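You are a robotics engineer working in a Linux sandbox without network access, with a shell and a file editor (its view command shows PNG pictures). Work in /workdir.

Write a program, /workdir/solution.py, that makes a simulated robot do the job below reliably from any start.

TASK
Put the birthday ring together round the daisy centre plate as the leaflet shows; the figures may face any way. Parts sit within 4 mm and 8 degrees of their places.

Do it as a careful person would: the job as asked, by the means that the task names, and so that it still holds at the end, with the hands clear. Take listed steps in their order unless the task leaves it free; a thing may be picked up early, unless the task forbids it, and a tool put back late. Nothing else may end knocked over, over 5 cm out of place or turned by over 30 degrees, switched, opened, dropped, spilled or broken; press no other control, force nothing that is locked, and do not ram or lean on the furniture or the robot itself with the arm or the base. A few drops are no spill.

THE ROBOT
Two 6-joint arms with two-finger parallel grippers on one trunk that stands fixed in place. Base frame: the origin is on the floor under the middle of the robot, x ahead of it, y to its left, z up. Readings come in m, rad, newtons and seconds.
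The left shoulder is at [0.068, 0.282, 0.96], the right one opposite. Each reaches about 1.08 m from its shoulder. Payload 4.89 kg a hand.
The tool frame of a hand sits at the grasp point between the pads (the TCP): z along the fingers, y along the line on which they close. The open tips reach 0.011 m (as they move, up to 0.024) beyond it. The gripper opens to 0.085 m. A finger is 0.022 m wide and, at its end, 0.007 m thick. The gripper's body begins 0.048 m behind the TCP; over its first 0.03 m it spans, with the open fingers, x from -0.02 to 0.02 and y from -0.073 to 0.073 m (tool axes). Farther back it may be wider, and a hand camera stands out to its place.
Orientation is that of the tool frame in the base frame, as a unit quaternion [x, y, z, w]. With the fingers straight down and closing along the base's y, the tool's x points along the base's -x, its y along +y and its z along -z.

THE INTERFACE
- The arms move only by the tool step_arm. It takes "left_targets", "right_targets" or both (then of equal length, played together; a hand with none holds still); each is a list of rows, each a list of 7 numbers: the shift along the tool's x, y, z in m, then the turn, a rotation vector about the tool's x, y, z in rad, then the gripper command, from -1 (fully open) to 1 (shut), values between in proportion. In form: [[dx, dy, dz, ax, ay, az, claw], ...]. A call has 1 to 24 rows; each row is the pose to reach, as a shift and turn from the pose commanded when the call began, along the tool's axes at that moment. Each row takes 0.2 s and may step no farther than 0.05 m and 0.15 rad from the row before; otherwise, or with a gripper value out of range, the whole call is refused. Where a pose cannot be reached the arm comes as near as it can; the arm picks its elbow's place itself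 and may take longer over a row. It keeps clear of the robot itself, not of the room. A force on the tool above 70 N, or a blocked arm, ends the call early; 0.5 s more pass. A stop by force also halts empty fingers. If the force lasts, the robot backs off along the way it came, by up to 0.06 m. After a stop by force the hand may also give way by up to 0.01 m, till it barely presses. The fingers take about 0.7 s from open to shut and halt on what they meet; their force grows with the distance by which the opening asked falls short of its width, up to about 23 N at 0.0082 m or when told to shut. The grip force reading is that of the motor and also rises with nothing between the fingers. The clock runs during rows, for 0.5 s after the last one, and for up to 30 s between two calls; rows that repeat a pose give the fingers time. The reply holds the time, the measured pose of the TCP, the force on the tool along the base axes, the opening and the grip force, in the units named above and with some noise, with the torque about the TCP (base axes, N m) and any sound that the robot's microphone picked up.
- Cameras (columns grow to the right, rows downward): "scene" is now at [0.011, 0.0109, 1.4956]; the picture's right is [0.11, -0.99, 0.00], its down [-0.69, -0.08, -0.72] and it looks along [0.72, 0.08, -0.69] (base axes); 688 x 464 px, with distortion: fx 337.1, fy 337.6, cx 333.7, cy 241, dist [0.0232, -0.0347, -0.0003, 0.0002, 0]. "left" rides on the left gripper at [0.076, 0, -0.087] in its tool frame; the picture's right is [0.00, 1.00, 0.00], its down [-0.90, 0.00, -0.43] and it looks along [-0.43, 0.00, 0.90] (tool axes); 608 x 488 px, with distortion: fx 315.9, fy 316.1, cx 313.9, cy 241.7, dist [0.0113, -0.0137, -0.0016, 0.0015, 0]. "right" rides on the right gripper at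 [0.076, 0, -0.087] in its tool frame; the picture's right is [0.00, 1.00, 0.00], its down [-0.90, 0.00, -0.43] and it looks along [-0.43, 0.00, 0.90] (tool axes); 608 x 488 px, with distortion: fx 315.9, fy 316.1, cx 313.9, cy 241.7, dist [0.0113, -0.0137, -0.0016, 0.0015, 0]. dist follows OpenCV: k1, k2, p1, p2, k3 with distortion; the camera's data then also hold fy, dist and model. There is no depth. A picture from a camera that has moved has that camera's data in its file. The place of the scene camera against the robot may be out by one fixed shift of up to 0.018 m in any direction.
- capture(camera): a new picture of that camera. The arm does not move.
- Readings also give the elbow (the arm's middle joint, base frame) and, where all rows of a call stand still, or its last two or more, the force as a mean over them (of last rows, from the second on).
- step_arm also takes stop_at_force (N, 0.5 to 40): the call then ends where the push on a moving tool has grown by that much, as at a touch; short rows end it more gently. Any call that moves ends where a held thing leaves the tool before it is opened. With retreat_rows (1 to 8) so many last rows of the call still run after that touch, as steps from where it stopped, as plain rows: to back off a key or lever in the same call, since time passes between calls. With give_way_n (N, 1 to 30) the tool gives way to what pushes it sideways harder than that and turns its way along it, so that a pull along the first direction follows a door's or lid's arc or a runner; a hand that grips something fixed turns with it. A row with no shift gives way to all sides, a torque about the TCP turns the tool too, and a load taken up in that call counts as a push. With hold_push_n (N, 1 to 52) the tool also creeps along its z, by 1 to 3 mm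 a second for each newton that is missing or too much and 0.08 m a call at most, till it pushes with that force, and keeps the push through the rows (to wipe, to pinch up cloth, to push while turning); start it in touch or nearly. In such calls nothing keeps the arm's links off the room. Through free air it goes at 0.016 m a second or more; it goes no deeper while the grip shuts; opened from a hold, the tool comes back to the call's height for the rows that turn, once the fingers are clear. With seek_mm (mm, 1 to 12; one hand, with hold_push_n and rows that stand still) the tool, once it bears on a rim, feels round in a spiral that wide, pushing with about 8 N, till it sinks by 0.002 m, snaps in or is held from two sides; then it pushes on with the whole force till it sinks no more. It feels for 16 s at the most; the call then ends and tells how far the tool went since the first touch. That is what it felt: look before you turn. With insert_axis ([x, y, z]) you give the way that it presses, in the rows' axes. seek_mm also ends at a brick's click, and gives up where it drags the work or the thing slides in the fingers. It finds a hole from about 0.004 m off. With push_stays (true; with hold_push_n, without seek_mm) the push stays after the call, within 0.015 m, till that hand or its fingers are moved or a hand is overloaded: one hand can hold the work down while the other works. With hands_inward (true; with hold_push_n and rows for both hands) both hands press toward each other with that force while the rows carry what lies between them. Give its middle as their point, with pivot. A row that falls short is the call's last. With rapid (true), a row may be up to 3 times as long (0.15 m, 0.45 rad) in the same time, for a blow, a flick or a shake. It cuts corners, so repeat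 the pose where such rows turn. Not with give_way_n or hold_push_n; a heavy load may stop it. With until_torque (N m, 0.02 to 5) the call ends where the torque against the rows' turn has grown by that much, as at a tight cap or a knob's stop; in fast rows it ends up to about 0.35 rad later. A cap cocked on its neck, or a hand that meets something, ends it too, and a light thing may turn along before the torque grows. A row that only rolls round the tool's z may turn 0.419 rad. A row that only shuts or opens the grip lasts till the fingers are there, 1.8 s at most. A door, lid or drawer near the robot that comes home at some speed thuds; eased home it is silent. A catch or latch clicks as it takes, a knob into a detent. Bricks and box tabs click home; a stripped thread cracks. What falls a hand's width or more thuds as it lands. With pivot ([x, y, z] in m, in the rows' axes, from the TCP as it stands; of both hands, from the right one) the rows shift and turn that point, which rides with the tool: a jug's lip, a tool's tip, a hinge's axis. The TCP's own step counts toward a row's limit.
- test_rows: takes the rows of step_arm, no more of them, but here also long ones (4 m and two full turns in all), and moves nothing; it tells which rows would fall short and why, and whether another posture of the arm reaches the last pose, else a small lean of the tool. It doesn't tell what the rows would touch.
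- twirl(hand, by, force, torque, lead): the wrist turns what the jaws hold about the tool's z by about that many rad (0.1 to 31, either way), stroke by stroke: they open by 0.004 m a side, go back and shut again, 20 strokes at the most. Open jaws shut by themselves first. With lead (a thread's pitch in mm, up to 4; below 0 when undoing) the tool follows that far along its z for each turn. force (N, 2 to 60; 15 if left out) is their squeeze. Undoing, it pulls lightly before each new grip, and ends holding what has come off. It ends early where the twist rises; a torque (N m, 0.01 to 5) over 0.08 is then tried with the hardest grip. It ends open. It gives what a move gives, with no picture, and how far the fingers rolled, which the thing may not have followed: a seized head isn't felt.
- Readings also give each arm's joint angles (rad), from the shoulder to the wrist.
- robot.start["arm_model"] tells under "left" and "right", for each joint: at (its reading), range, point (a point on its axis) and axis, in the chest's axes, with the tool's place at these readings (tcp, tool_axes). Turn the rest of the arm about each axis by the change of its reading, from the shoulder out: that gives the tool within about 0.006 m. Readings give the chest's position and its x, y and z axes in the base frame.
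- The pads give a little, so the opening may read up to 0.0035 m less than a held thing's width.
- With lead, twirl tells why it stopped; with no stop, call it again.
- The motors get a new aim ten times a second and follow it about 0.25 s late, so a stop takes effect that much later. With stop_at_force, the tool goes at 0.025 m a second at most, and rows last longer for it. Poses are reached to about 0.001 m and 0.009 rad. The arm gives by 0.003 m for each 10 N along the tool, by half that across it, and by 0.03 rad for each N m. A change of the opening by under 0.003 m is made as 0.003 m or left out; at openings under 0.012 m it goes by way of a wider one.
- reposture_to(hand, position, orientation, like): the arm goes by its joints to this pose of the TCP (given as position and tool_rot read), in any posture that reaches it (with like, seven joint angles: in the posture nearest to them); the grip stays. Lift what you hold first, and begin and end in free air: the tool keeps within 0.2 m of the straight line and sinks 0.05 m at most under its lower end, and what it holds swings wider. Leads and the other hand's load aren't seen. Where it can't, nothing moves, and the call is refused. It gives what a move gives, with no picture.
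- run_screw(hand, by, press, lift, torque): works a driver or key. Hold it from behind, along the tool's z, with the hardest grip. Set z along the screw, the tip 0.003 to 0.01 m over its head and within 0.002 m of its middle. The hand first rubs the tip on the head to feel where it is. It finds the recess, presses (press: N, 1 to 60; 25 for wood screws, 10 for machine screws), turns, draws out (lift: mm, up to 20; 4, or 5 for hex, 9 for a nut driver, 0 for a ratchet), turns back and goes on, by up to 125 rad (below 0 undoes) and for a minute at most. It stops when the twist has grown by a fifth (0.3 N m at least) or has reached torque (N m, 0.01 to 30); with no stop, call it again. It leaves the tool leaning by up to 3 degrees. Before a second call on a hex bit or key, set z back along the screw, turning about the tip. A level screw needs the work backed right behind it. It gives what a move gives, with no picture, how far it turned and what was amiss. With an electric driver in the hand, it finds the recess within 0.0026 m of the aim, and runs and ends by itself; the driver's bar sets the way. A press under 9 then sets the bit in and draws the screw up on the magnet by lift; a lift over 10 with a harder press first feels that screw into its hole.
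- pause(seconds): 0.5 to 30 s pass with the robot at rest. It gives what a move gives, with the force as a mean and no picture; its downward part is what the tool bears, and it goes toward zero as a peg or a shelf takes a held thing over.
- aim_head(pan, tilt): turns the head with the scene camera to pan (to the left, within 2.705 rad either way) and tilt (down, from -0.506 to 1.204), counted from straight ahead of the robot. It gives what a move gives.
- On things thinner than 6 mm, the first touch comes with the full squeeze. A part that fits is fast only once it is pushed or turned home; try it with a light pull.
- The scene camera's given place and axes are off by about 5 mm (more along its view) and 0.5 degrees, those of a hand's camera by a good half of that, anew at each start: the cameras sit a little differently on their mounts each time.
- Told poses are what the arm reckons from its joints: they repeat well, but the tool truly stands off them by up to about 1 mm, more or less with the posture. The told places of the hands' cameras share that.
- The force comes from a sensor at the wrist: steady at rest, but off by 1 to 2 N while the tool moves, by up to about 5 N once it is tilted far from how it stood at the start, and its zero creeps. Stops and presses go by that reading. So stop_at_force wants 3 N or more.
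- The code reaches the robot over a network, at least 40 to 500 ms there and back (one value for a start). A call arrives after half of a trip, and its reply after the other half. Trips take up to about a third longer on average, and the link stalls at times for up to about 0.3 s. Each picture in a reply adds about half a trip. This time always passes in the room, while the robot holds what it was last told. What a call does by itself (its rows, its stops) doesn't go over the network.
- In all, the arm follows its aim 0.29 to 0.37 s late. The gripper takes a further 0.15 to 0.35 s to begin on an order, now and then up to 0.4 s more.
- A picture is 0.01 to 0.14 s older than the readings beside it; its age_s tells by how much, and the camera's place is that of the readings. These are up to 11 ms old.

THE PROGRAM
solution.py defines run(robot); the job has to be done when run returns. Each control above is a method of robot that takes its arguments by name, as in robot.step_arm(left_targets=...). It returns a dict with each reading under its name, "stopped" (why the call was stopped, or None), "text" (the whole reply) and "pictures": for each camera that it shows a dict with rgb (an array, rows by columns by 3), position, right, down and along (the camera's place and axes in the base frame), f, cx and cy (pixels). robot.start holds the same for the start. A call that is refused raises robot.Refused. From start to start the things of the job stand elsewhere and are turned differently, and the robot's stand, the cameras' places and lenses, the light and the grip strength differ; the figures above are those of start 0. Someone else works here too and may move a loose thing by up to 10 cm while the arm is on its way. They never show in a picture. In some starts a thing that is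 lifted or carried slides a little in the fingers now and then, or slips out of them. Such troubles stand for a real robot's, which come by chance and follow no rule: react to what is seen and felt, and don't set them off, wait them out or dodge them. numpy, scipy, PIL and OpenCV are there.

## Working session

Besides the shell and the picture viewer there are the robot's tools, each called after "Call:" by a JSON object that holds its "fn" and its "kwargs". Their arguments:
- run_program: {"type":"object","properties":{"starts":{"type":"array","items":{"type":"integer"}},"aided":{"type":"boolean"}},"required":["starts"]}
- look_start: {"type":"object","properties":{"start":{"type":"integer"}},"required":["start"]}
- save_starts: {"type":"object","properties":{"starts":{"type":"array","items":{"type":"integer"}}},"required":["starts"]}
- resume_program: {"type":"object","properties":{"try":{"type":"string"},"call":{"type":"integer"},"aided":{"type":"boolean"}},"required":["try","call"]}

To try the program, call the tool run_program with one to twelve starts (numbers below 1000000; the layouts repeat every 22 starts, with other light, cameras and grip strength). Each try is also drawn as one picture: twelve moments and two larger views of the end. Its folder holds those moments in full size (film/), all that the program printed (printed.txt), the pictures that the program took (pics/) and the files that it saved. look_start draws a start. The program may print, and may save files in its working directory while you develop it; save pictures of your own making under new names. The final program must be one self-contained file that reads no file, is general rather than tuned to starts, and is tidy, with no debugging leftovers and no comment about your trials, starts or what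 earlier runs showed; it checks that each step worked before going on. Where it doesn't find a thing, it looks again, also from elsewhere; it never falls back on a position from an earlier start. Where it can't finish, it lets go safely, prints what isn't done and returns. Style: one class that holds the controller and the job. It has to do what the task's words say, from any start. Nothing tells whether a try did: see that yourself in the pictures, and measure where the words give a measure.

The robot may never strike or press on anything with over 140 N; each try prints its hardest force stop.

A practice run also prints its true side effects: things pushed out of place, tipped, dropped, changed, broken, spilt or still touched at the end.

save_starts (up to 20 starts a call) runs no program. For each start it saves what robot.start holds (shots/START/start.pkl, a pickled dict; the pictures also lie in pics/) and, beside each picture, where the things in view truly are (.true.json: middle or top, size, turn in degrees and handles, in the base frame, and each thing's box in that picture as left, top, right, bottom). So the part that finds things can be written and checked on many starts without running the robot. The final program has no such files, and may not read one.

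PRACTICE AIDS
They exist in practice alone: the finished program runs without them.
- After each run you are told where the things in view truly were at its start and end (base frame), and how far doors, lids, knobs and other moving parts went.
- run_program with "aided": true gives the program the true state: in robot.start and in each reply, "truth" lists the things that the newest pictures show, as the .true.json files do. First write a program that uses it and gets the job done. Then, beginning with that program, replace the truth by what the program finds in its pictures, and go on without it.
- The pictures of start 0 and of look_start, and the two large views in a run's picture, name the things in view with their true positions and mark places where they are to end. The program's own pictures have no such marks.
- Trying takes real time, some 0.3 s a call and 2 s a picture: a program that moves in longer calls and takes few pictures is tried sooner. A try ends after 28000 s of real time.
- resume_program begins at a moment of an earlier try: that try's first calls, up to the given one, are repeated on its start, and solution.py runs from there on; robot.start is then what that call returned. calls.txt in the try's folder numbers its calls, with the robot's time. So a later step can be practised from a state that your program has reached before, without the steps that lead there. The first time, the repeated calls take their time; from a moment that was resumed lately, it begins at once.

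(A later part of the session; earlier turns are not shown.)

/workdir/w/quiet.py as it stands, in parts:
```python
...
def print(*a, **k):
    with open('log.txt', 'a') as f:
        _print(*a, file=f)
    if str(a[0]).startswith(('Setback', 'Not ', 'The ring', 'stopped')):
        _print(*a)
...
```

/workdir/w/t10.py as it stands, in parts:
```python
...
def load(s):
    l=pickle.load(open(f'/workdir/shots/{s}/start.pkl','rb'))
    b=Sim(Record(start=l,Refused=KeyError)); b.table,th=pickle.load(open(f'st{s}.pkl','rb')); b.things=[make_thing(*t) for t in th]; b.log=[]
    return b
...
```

View /workdir/w/b.png

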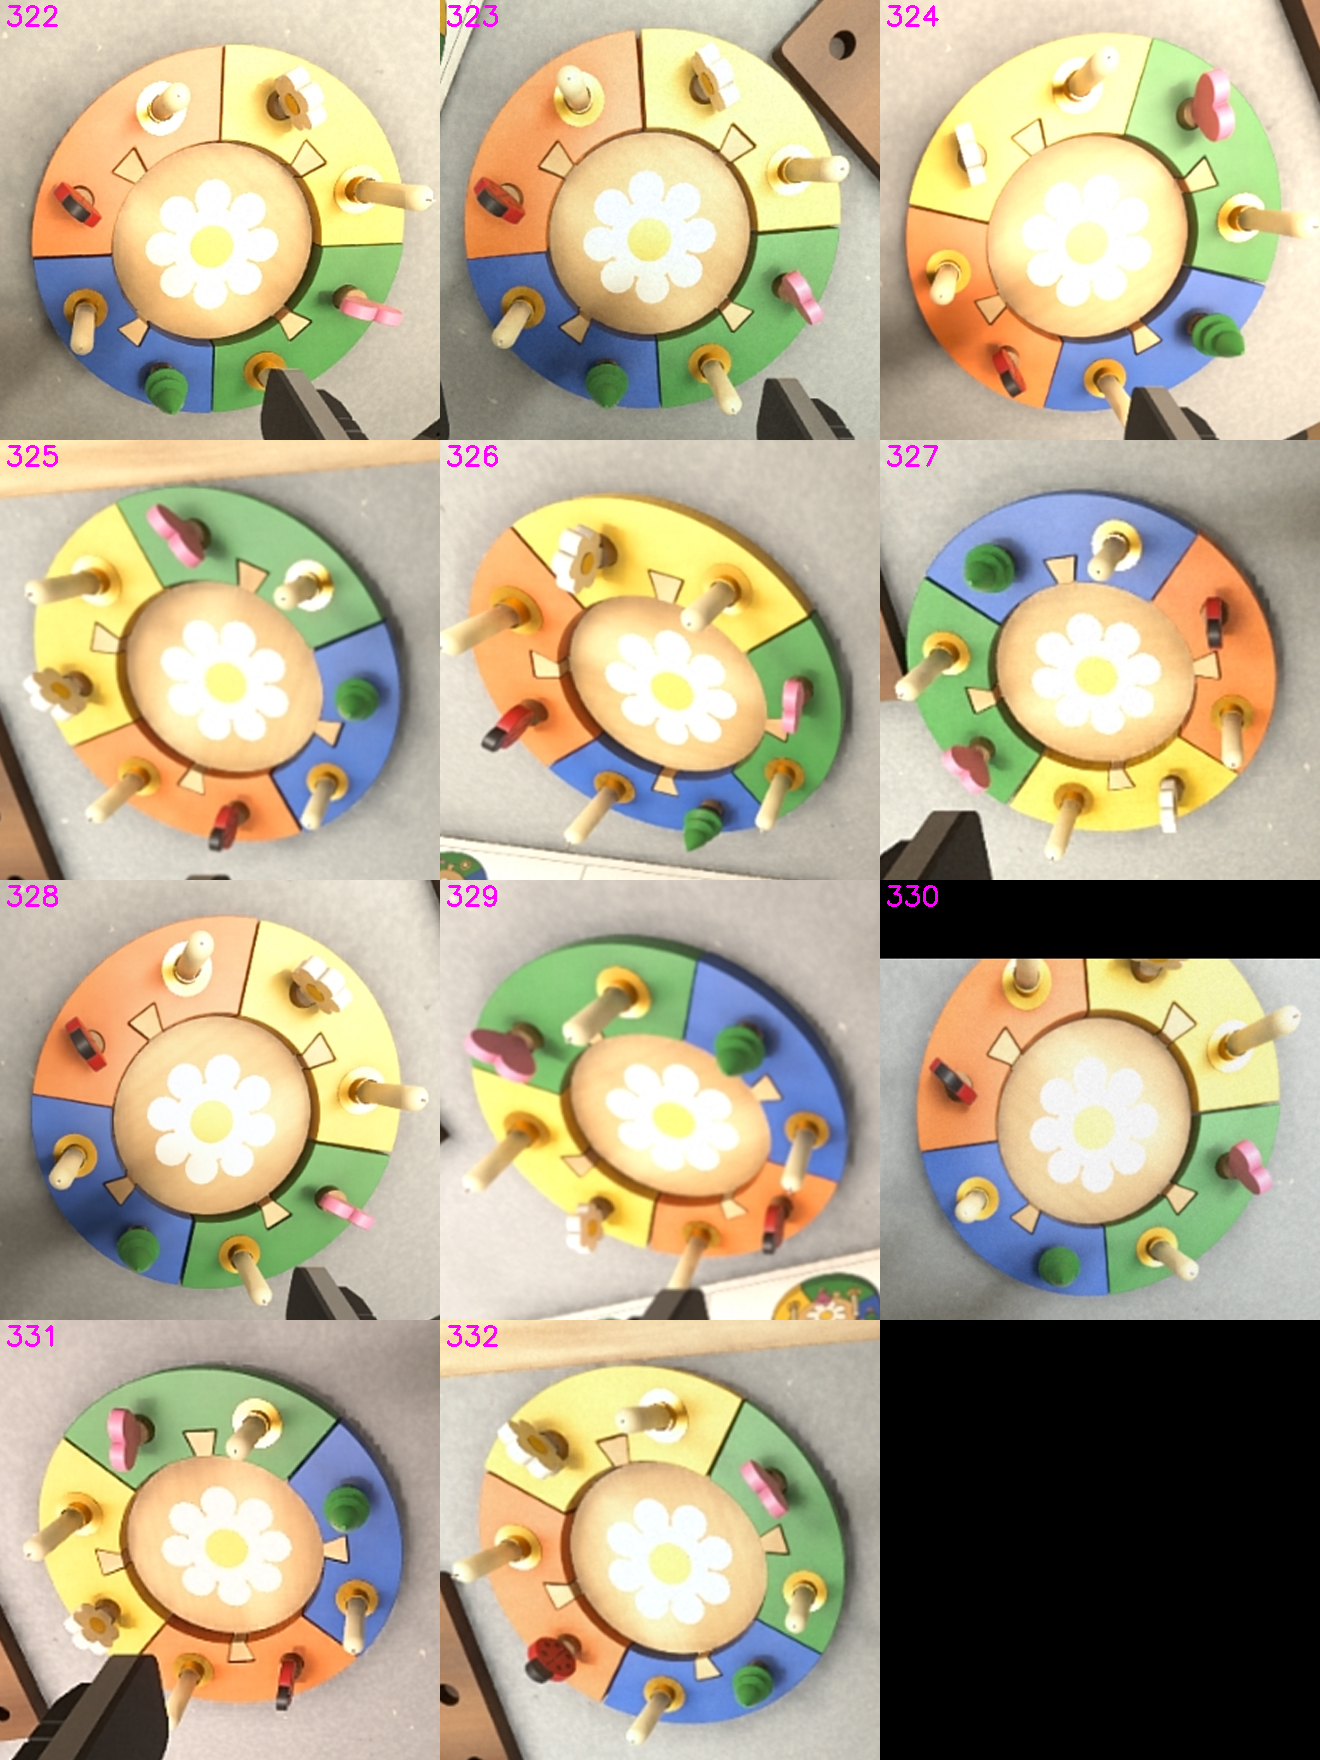

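View /workdir/runs/040_start331/film.png

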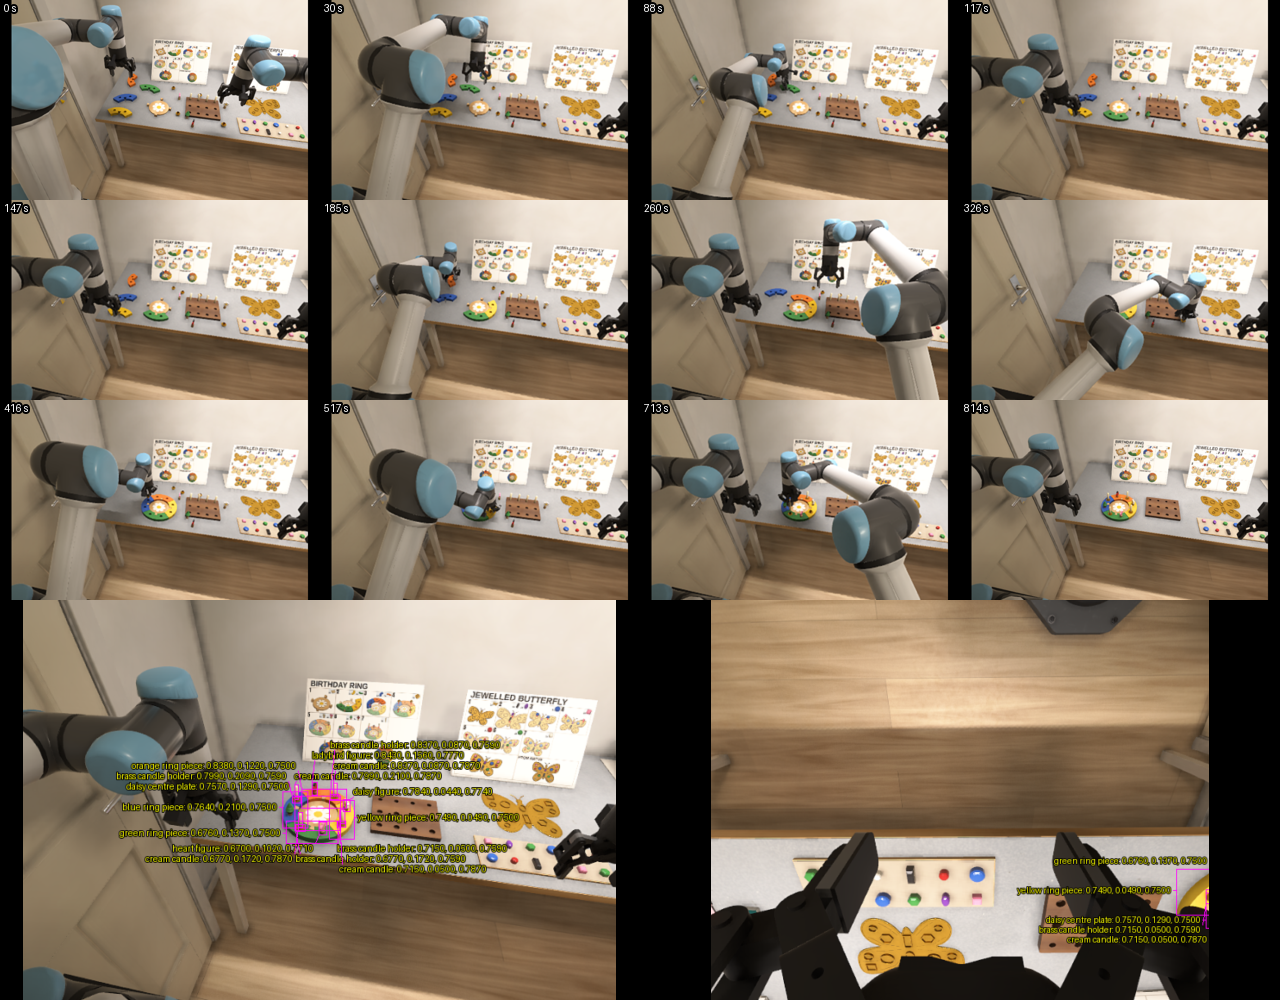

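```bash
cd /workdir/runs; python - <<'E'
import json,glob,os
for s in (331,324):
    d=f'040_start{s}'
    t={int(l.split()[0]):l.split()[1] for l in open(d+'/calls.txt')}
    print('==',s)
    out=[]
    for f in sorted(glob.glob(d+'/pics/*.json')):
        n=os.path.basename(f)[:-5]; k=int(n.split('_')[0])
        if 100<k<290:
            j=json.load(open(f)); p=j['position']
            out.append(f"{n} {t.get(k)}s ({p[0]:.2f},{p[1]:.2f},{p[2]:.2f})")
    print(' | '.join(out))
E
```

```text
== 331
104_left 213.4s (0.65,0.05,0.88) | 108_left 219.0s (0.89,0.31,0.88) | 113_left 229.9s (0.89,0.31,0.84) | 118_left 239.0s (0.79,0.26,0.88) | 124_left 249.9s (0.79,0.25,0.88) | 128_left 256.9s (0.79,0.42,0.92) | 130_left 260.7s (0.79,0.42,0.97) | 133_left 268.7s (0.62,0.25,1.13) | 135_left 277.3s (0.74,0.28,1.08) | 137_left 284.0s (0.75,0.33,1.06) | 139_left 285.8s (0.79,0.05,1.05) | 143_left 291.9s (0.91,0.17,1.04) | 145_left 297.2s (0.80,0.16,1.06) | 147_left 299.1s (0.66,0.10,1.10) | 151_right 308.3s (0.61,-0.19,1.13) | 153_right 311.9s (0.74,-0.13,1.08) | 155_right 316.8s (0.76,-0.34,1.06) | 158_right 320.4s (0.66,-0.03,1.10) | 160_right 324.1s (0.72,0.04,1.06) | 162_right 327.0s (0.87,-0.08,1.04) | 168_left 339.2s (0.85,0.39,0.90) | 172_left 347.7s (0.86,0.39,0.86) | 177_left 358.8s (0.69,0.22,0.90) | 183_left 367.7s (0.69,0.22,0.90) | 187_left 376.4s (0.61,-0.20,0.90) | 197_left 404.1s (0.61,0.28,1.13) | 199_left 407.2s (0.74,0.29,1.08) | 201_left 410.5s (0.80,0.28,1.06) | 204_left 416.7s (0.75,0.05,1.05) | 207_left 424.0s (0.92,0.21,1.04) | 209_left 425.6s (0.77,0.12,1.06) | 211_left 431.5s (0.63,0.11,1.10) | 215_right 438.6s (0.61,-0.10,1.13) | 217_right 442.3s (0.75,-0.16,1.08) | 219_right 447.1s (0.80,-0.32,1.06) | 221_right 449.0s (0.64,-0.07,1.10) | 223_right 454.0s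 (0.74,0.05,1.06) | 225_right 457.1s (0.87,-0.13,1.04) | 230_left 463.1s (0.61,-0.24,0.89) | 240_left 482.3s (0.70,0.21,0.89) | 245_left 494.1s (0.70,0.21,0.89) | 250_right 500.8s (0.82,-0.15,0.89) | 258_right 515.6s (0.75,0.04,0.89) | 263_right 522.9s (0.75,0.04,0.89) | 268_right 530.2s (0.84,-0.06,0.89) | 275_right 543.5s (0.59,0.12,0.89) | 280_right 553.7s (0.59,0.12,0.89) | 286_left 563.1s (0.86,0.08,0.88)
== 324
102_left 191.9s (0.73,0.20,0.90) | 107_left 200.9s (0.77,0.25,0.89) | 111_left 206.8s (0.77,0.25,0.85) | 117_left 217.2s (0.72,0.20,0.89) | 123_left 225.6s (0.72,0.20,0.89) | 128_left 234.6s (0.62,-0.01,0.90) | 138_left 252.3s (0.81,0.06,0.90) | 143_left 258.0s (0.81,0.06,0.91) | 148_left 266.0s (0.83,0.08,0.89) | 156_left 277.8s (0.74,0.20,0.89) | 161_left 285.2s (0.74,0.20,0.90) | 167_right 294.6s (0.83,-0.17,0.90) | 175_right 305.8s (0.64,0.13,0.90) | 180_right 312.8s (0.64,0.13,0.91) | 185_right 319.3s (0.90,-0.18,0.87) | 194_right 331.5s (0.68,-0.02,0.88) | 201_right 344.9s (0.68,-0.02,0.88) | 207_right 354.4s (0.68,-0.02,0.88) | 214_right 366.6s (0.68,-0.02,0.88) | 220_right 376.2s (0.62,-0.04,0.86) | 226_right 394.2s (0.62,-0.04,0.87) | 230_left 400.2s (0.62,0.25,1.13) | 232_left 403.3s (0.74,0.28,1.08) | 234_left 407.6s (0.75,0.33,1.06) | 237_left 410.5s (0.79,0.05,1.05) | 240_left 416.7s (0.91,0.17,1.04) | 242_left 418.3s (0.80,0.16,1.06) | 244_left 421.6s (0.66,0.10,1.10) | 247_right 425.2s (0.61,-0.19,1.13) | 250_right 429.6s (0.74,-0.13,1.08) | 252_right 433.0s (0.76,-0.34,1.06) | 254_right 434.5s (0.66,-0.03,1.10) | 256_right 439.4s (0.73,0.04,1.06) | 258_right 442.3s (0.87,-0.08,1.04) | 264_left 448.8s (0.68,0.05,0.91) | 271_left 462.0s (0.70,0.05,0.91) | 277_left 470.0s (0.70,0.05,0.92) | 281_left 478.9s (0.86,0.06,0.90)
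```

```bash
cd /workdir/runs; sed -n 186,198p 040_start331/calls.txt; python - <<'E'
import cv2,numpy as np
L=['040_start324/pics/185_right','040_start324/pics/194_right','040_start324/pics/214_right','040_start324/pics/226_right','040_start331/pics/187_left','040_start331/pics/230_left']
I=[]
for n in L:
    im=cv2.imread(n+'.png'); h,w=im.shape[:2]
    im=cv2.resize(im[h//2-30:h//2+190,w//2-110:w//2+130],None,fx=2,fy=2,interpolation=cv2.INTER_CUBIC)
    cv2.putText(im,n[9:12]+' '+n.split('/')[-1],(5,22),0,.7,(255,0,255),2); I.append(im)
cv2.imwrite('../w/c.png',np.vstack([np.hstack(I[:3]),np.hstack(I[3:])]))
E
cd ..; cmp solution.py runs/040_start331/solution.py && cmp solution.py runs/039_start311/solution.py && echo unchanged; grep -n -E "open\(|truth|pickle|imwrite|imread|np\.load" solution.py
```

```text
186 376.2 s step_arm
187 376.4 s capture
188 381.2 s step_arm
189 381.4 s capture
190 383.8 s step_arm
191 384.0 s capture
192 394.7 s step_arm
193 399.0 s step_arm
194 400.4 s step_arm
195 400.7 s capture
196 402.2 s step_arm
197 404.1 s step_arm
198 405.7 s step_arm
unchanged
```

View /workdir/w/c.png

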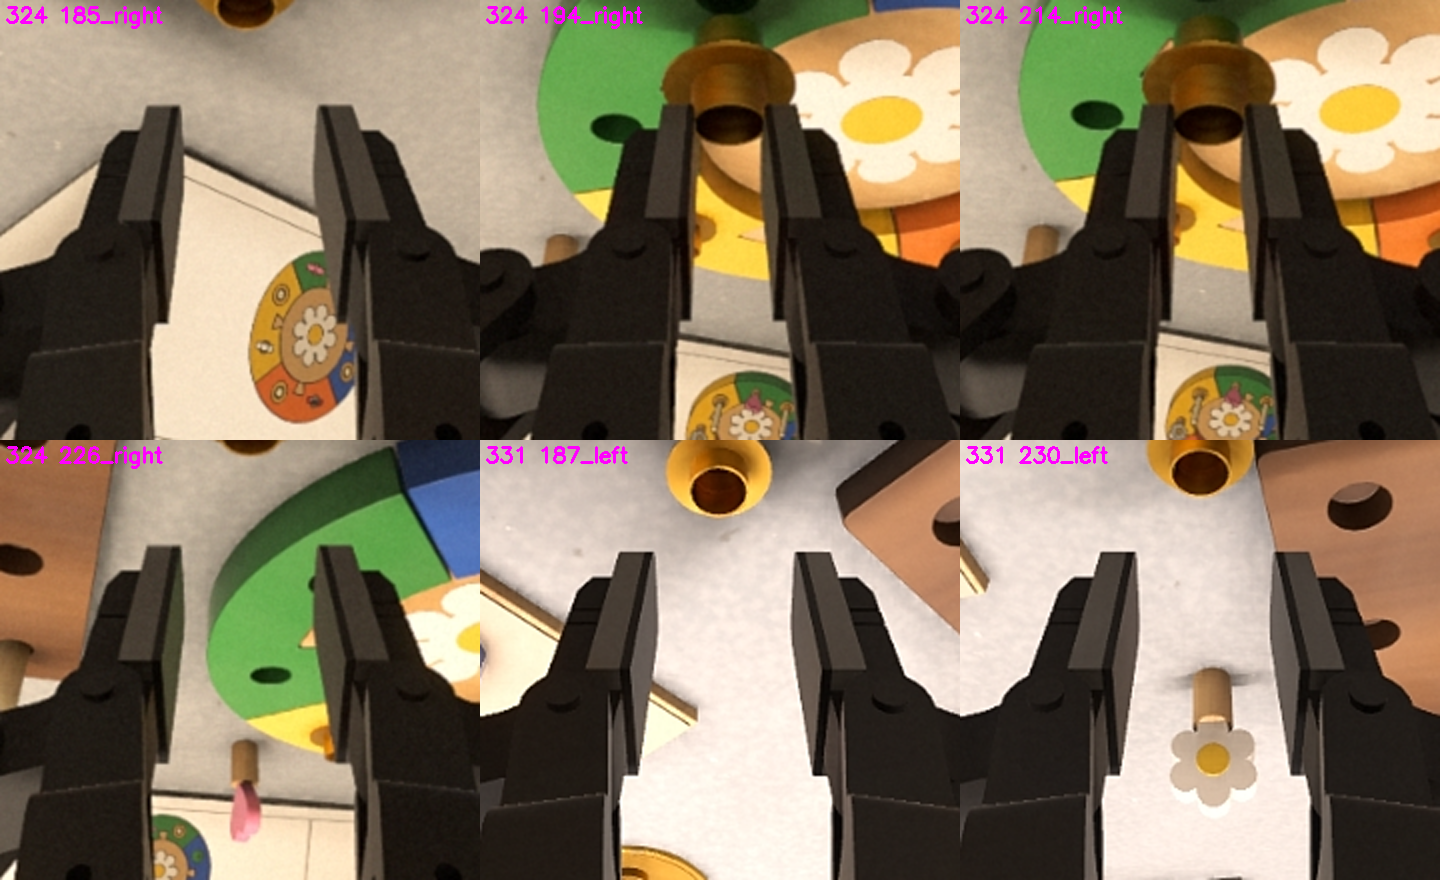

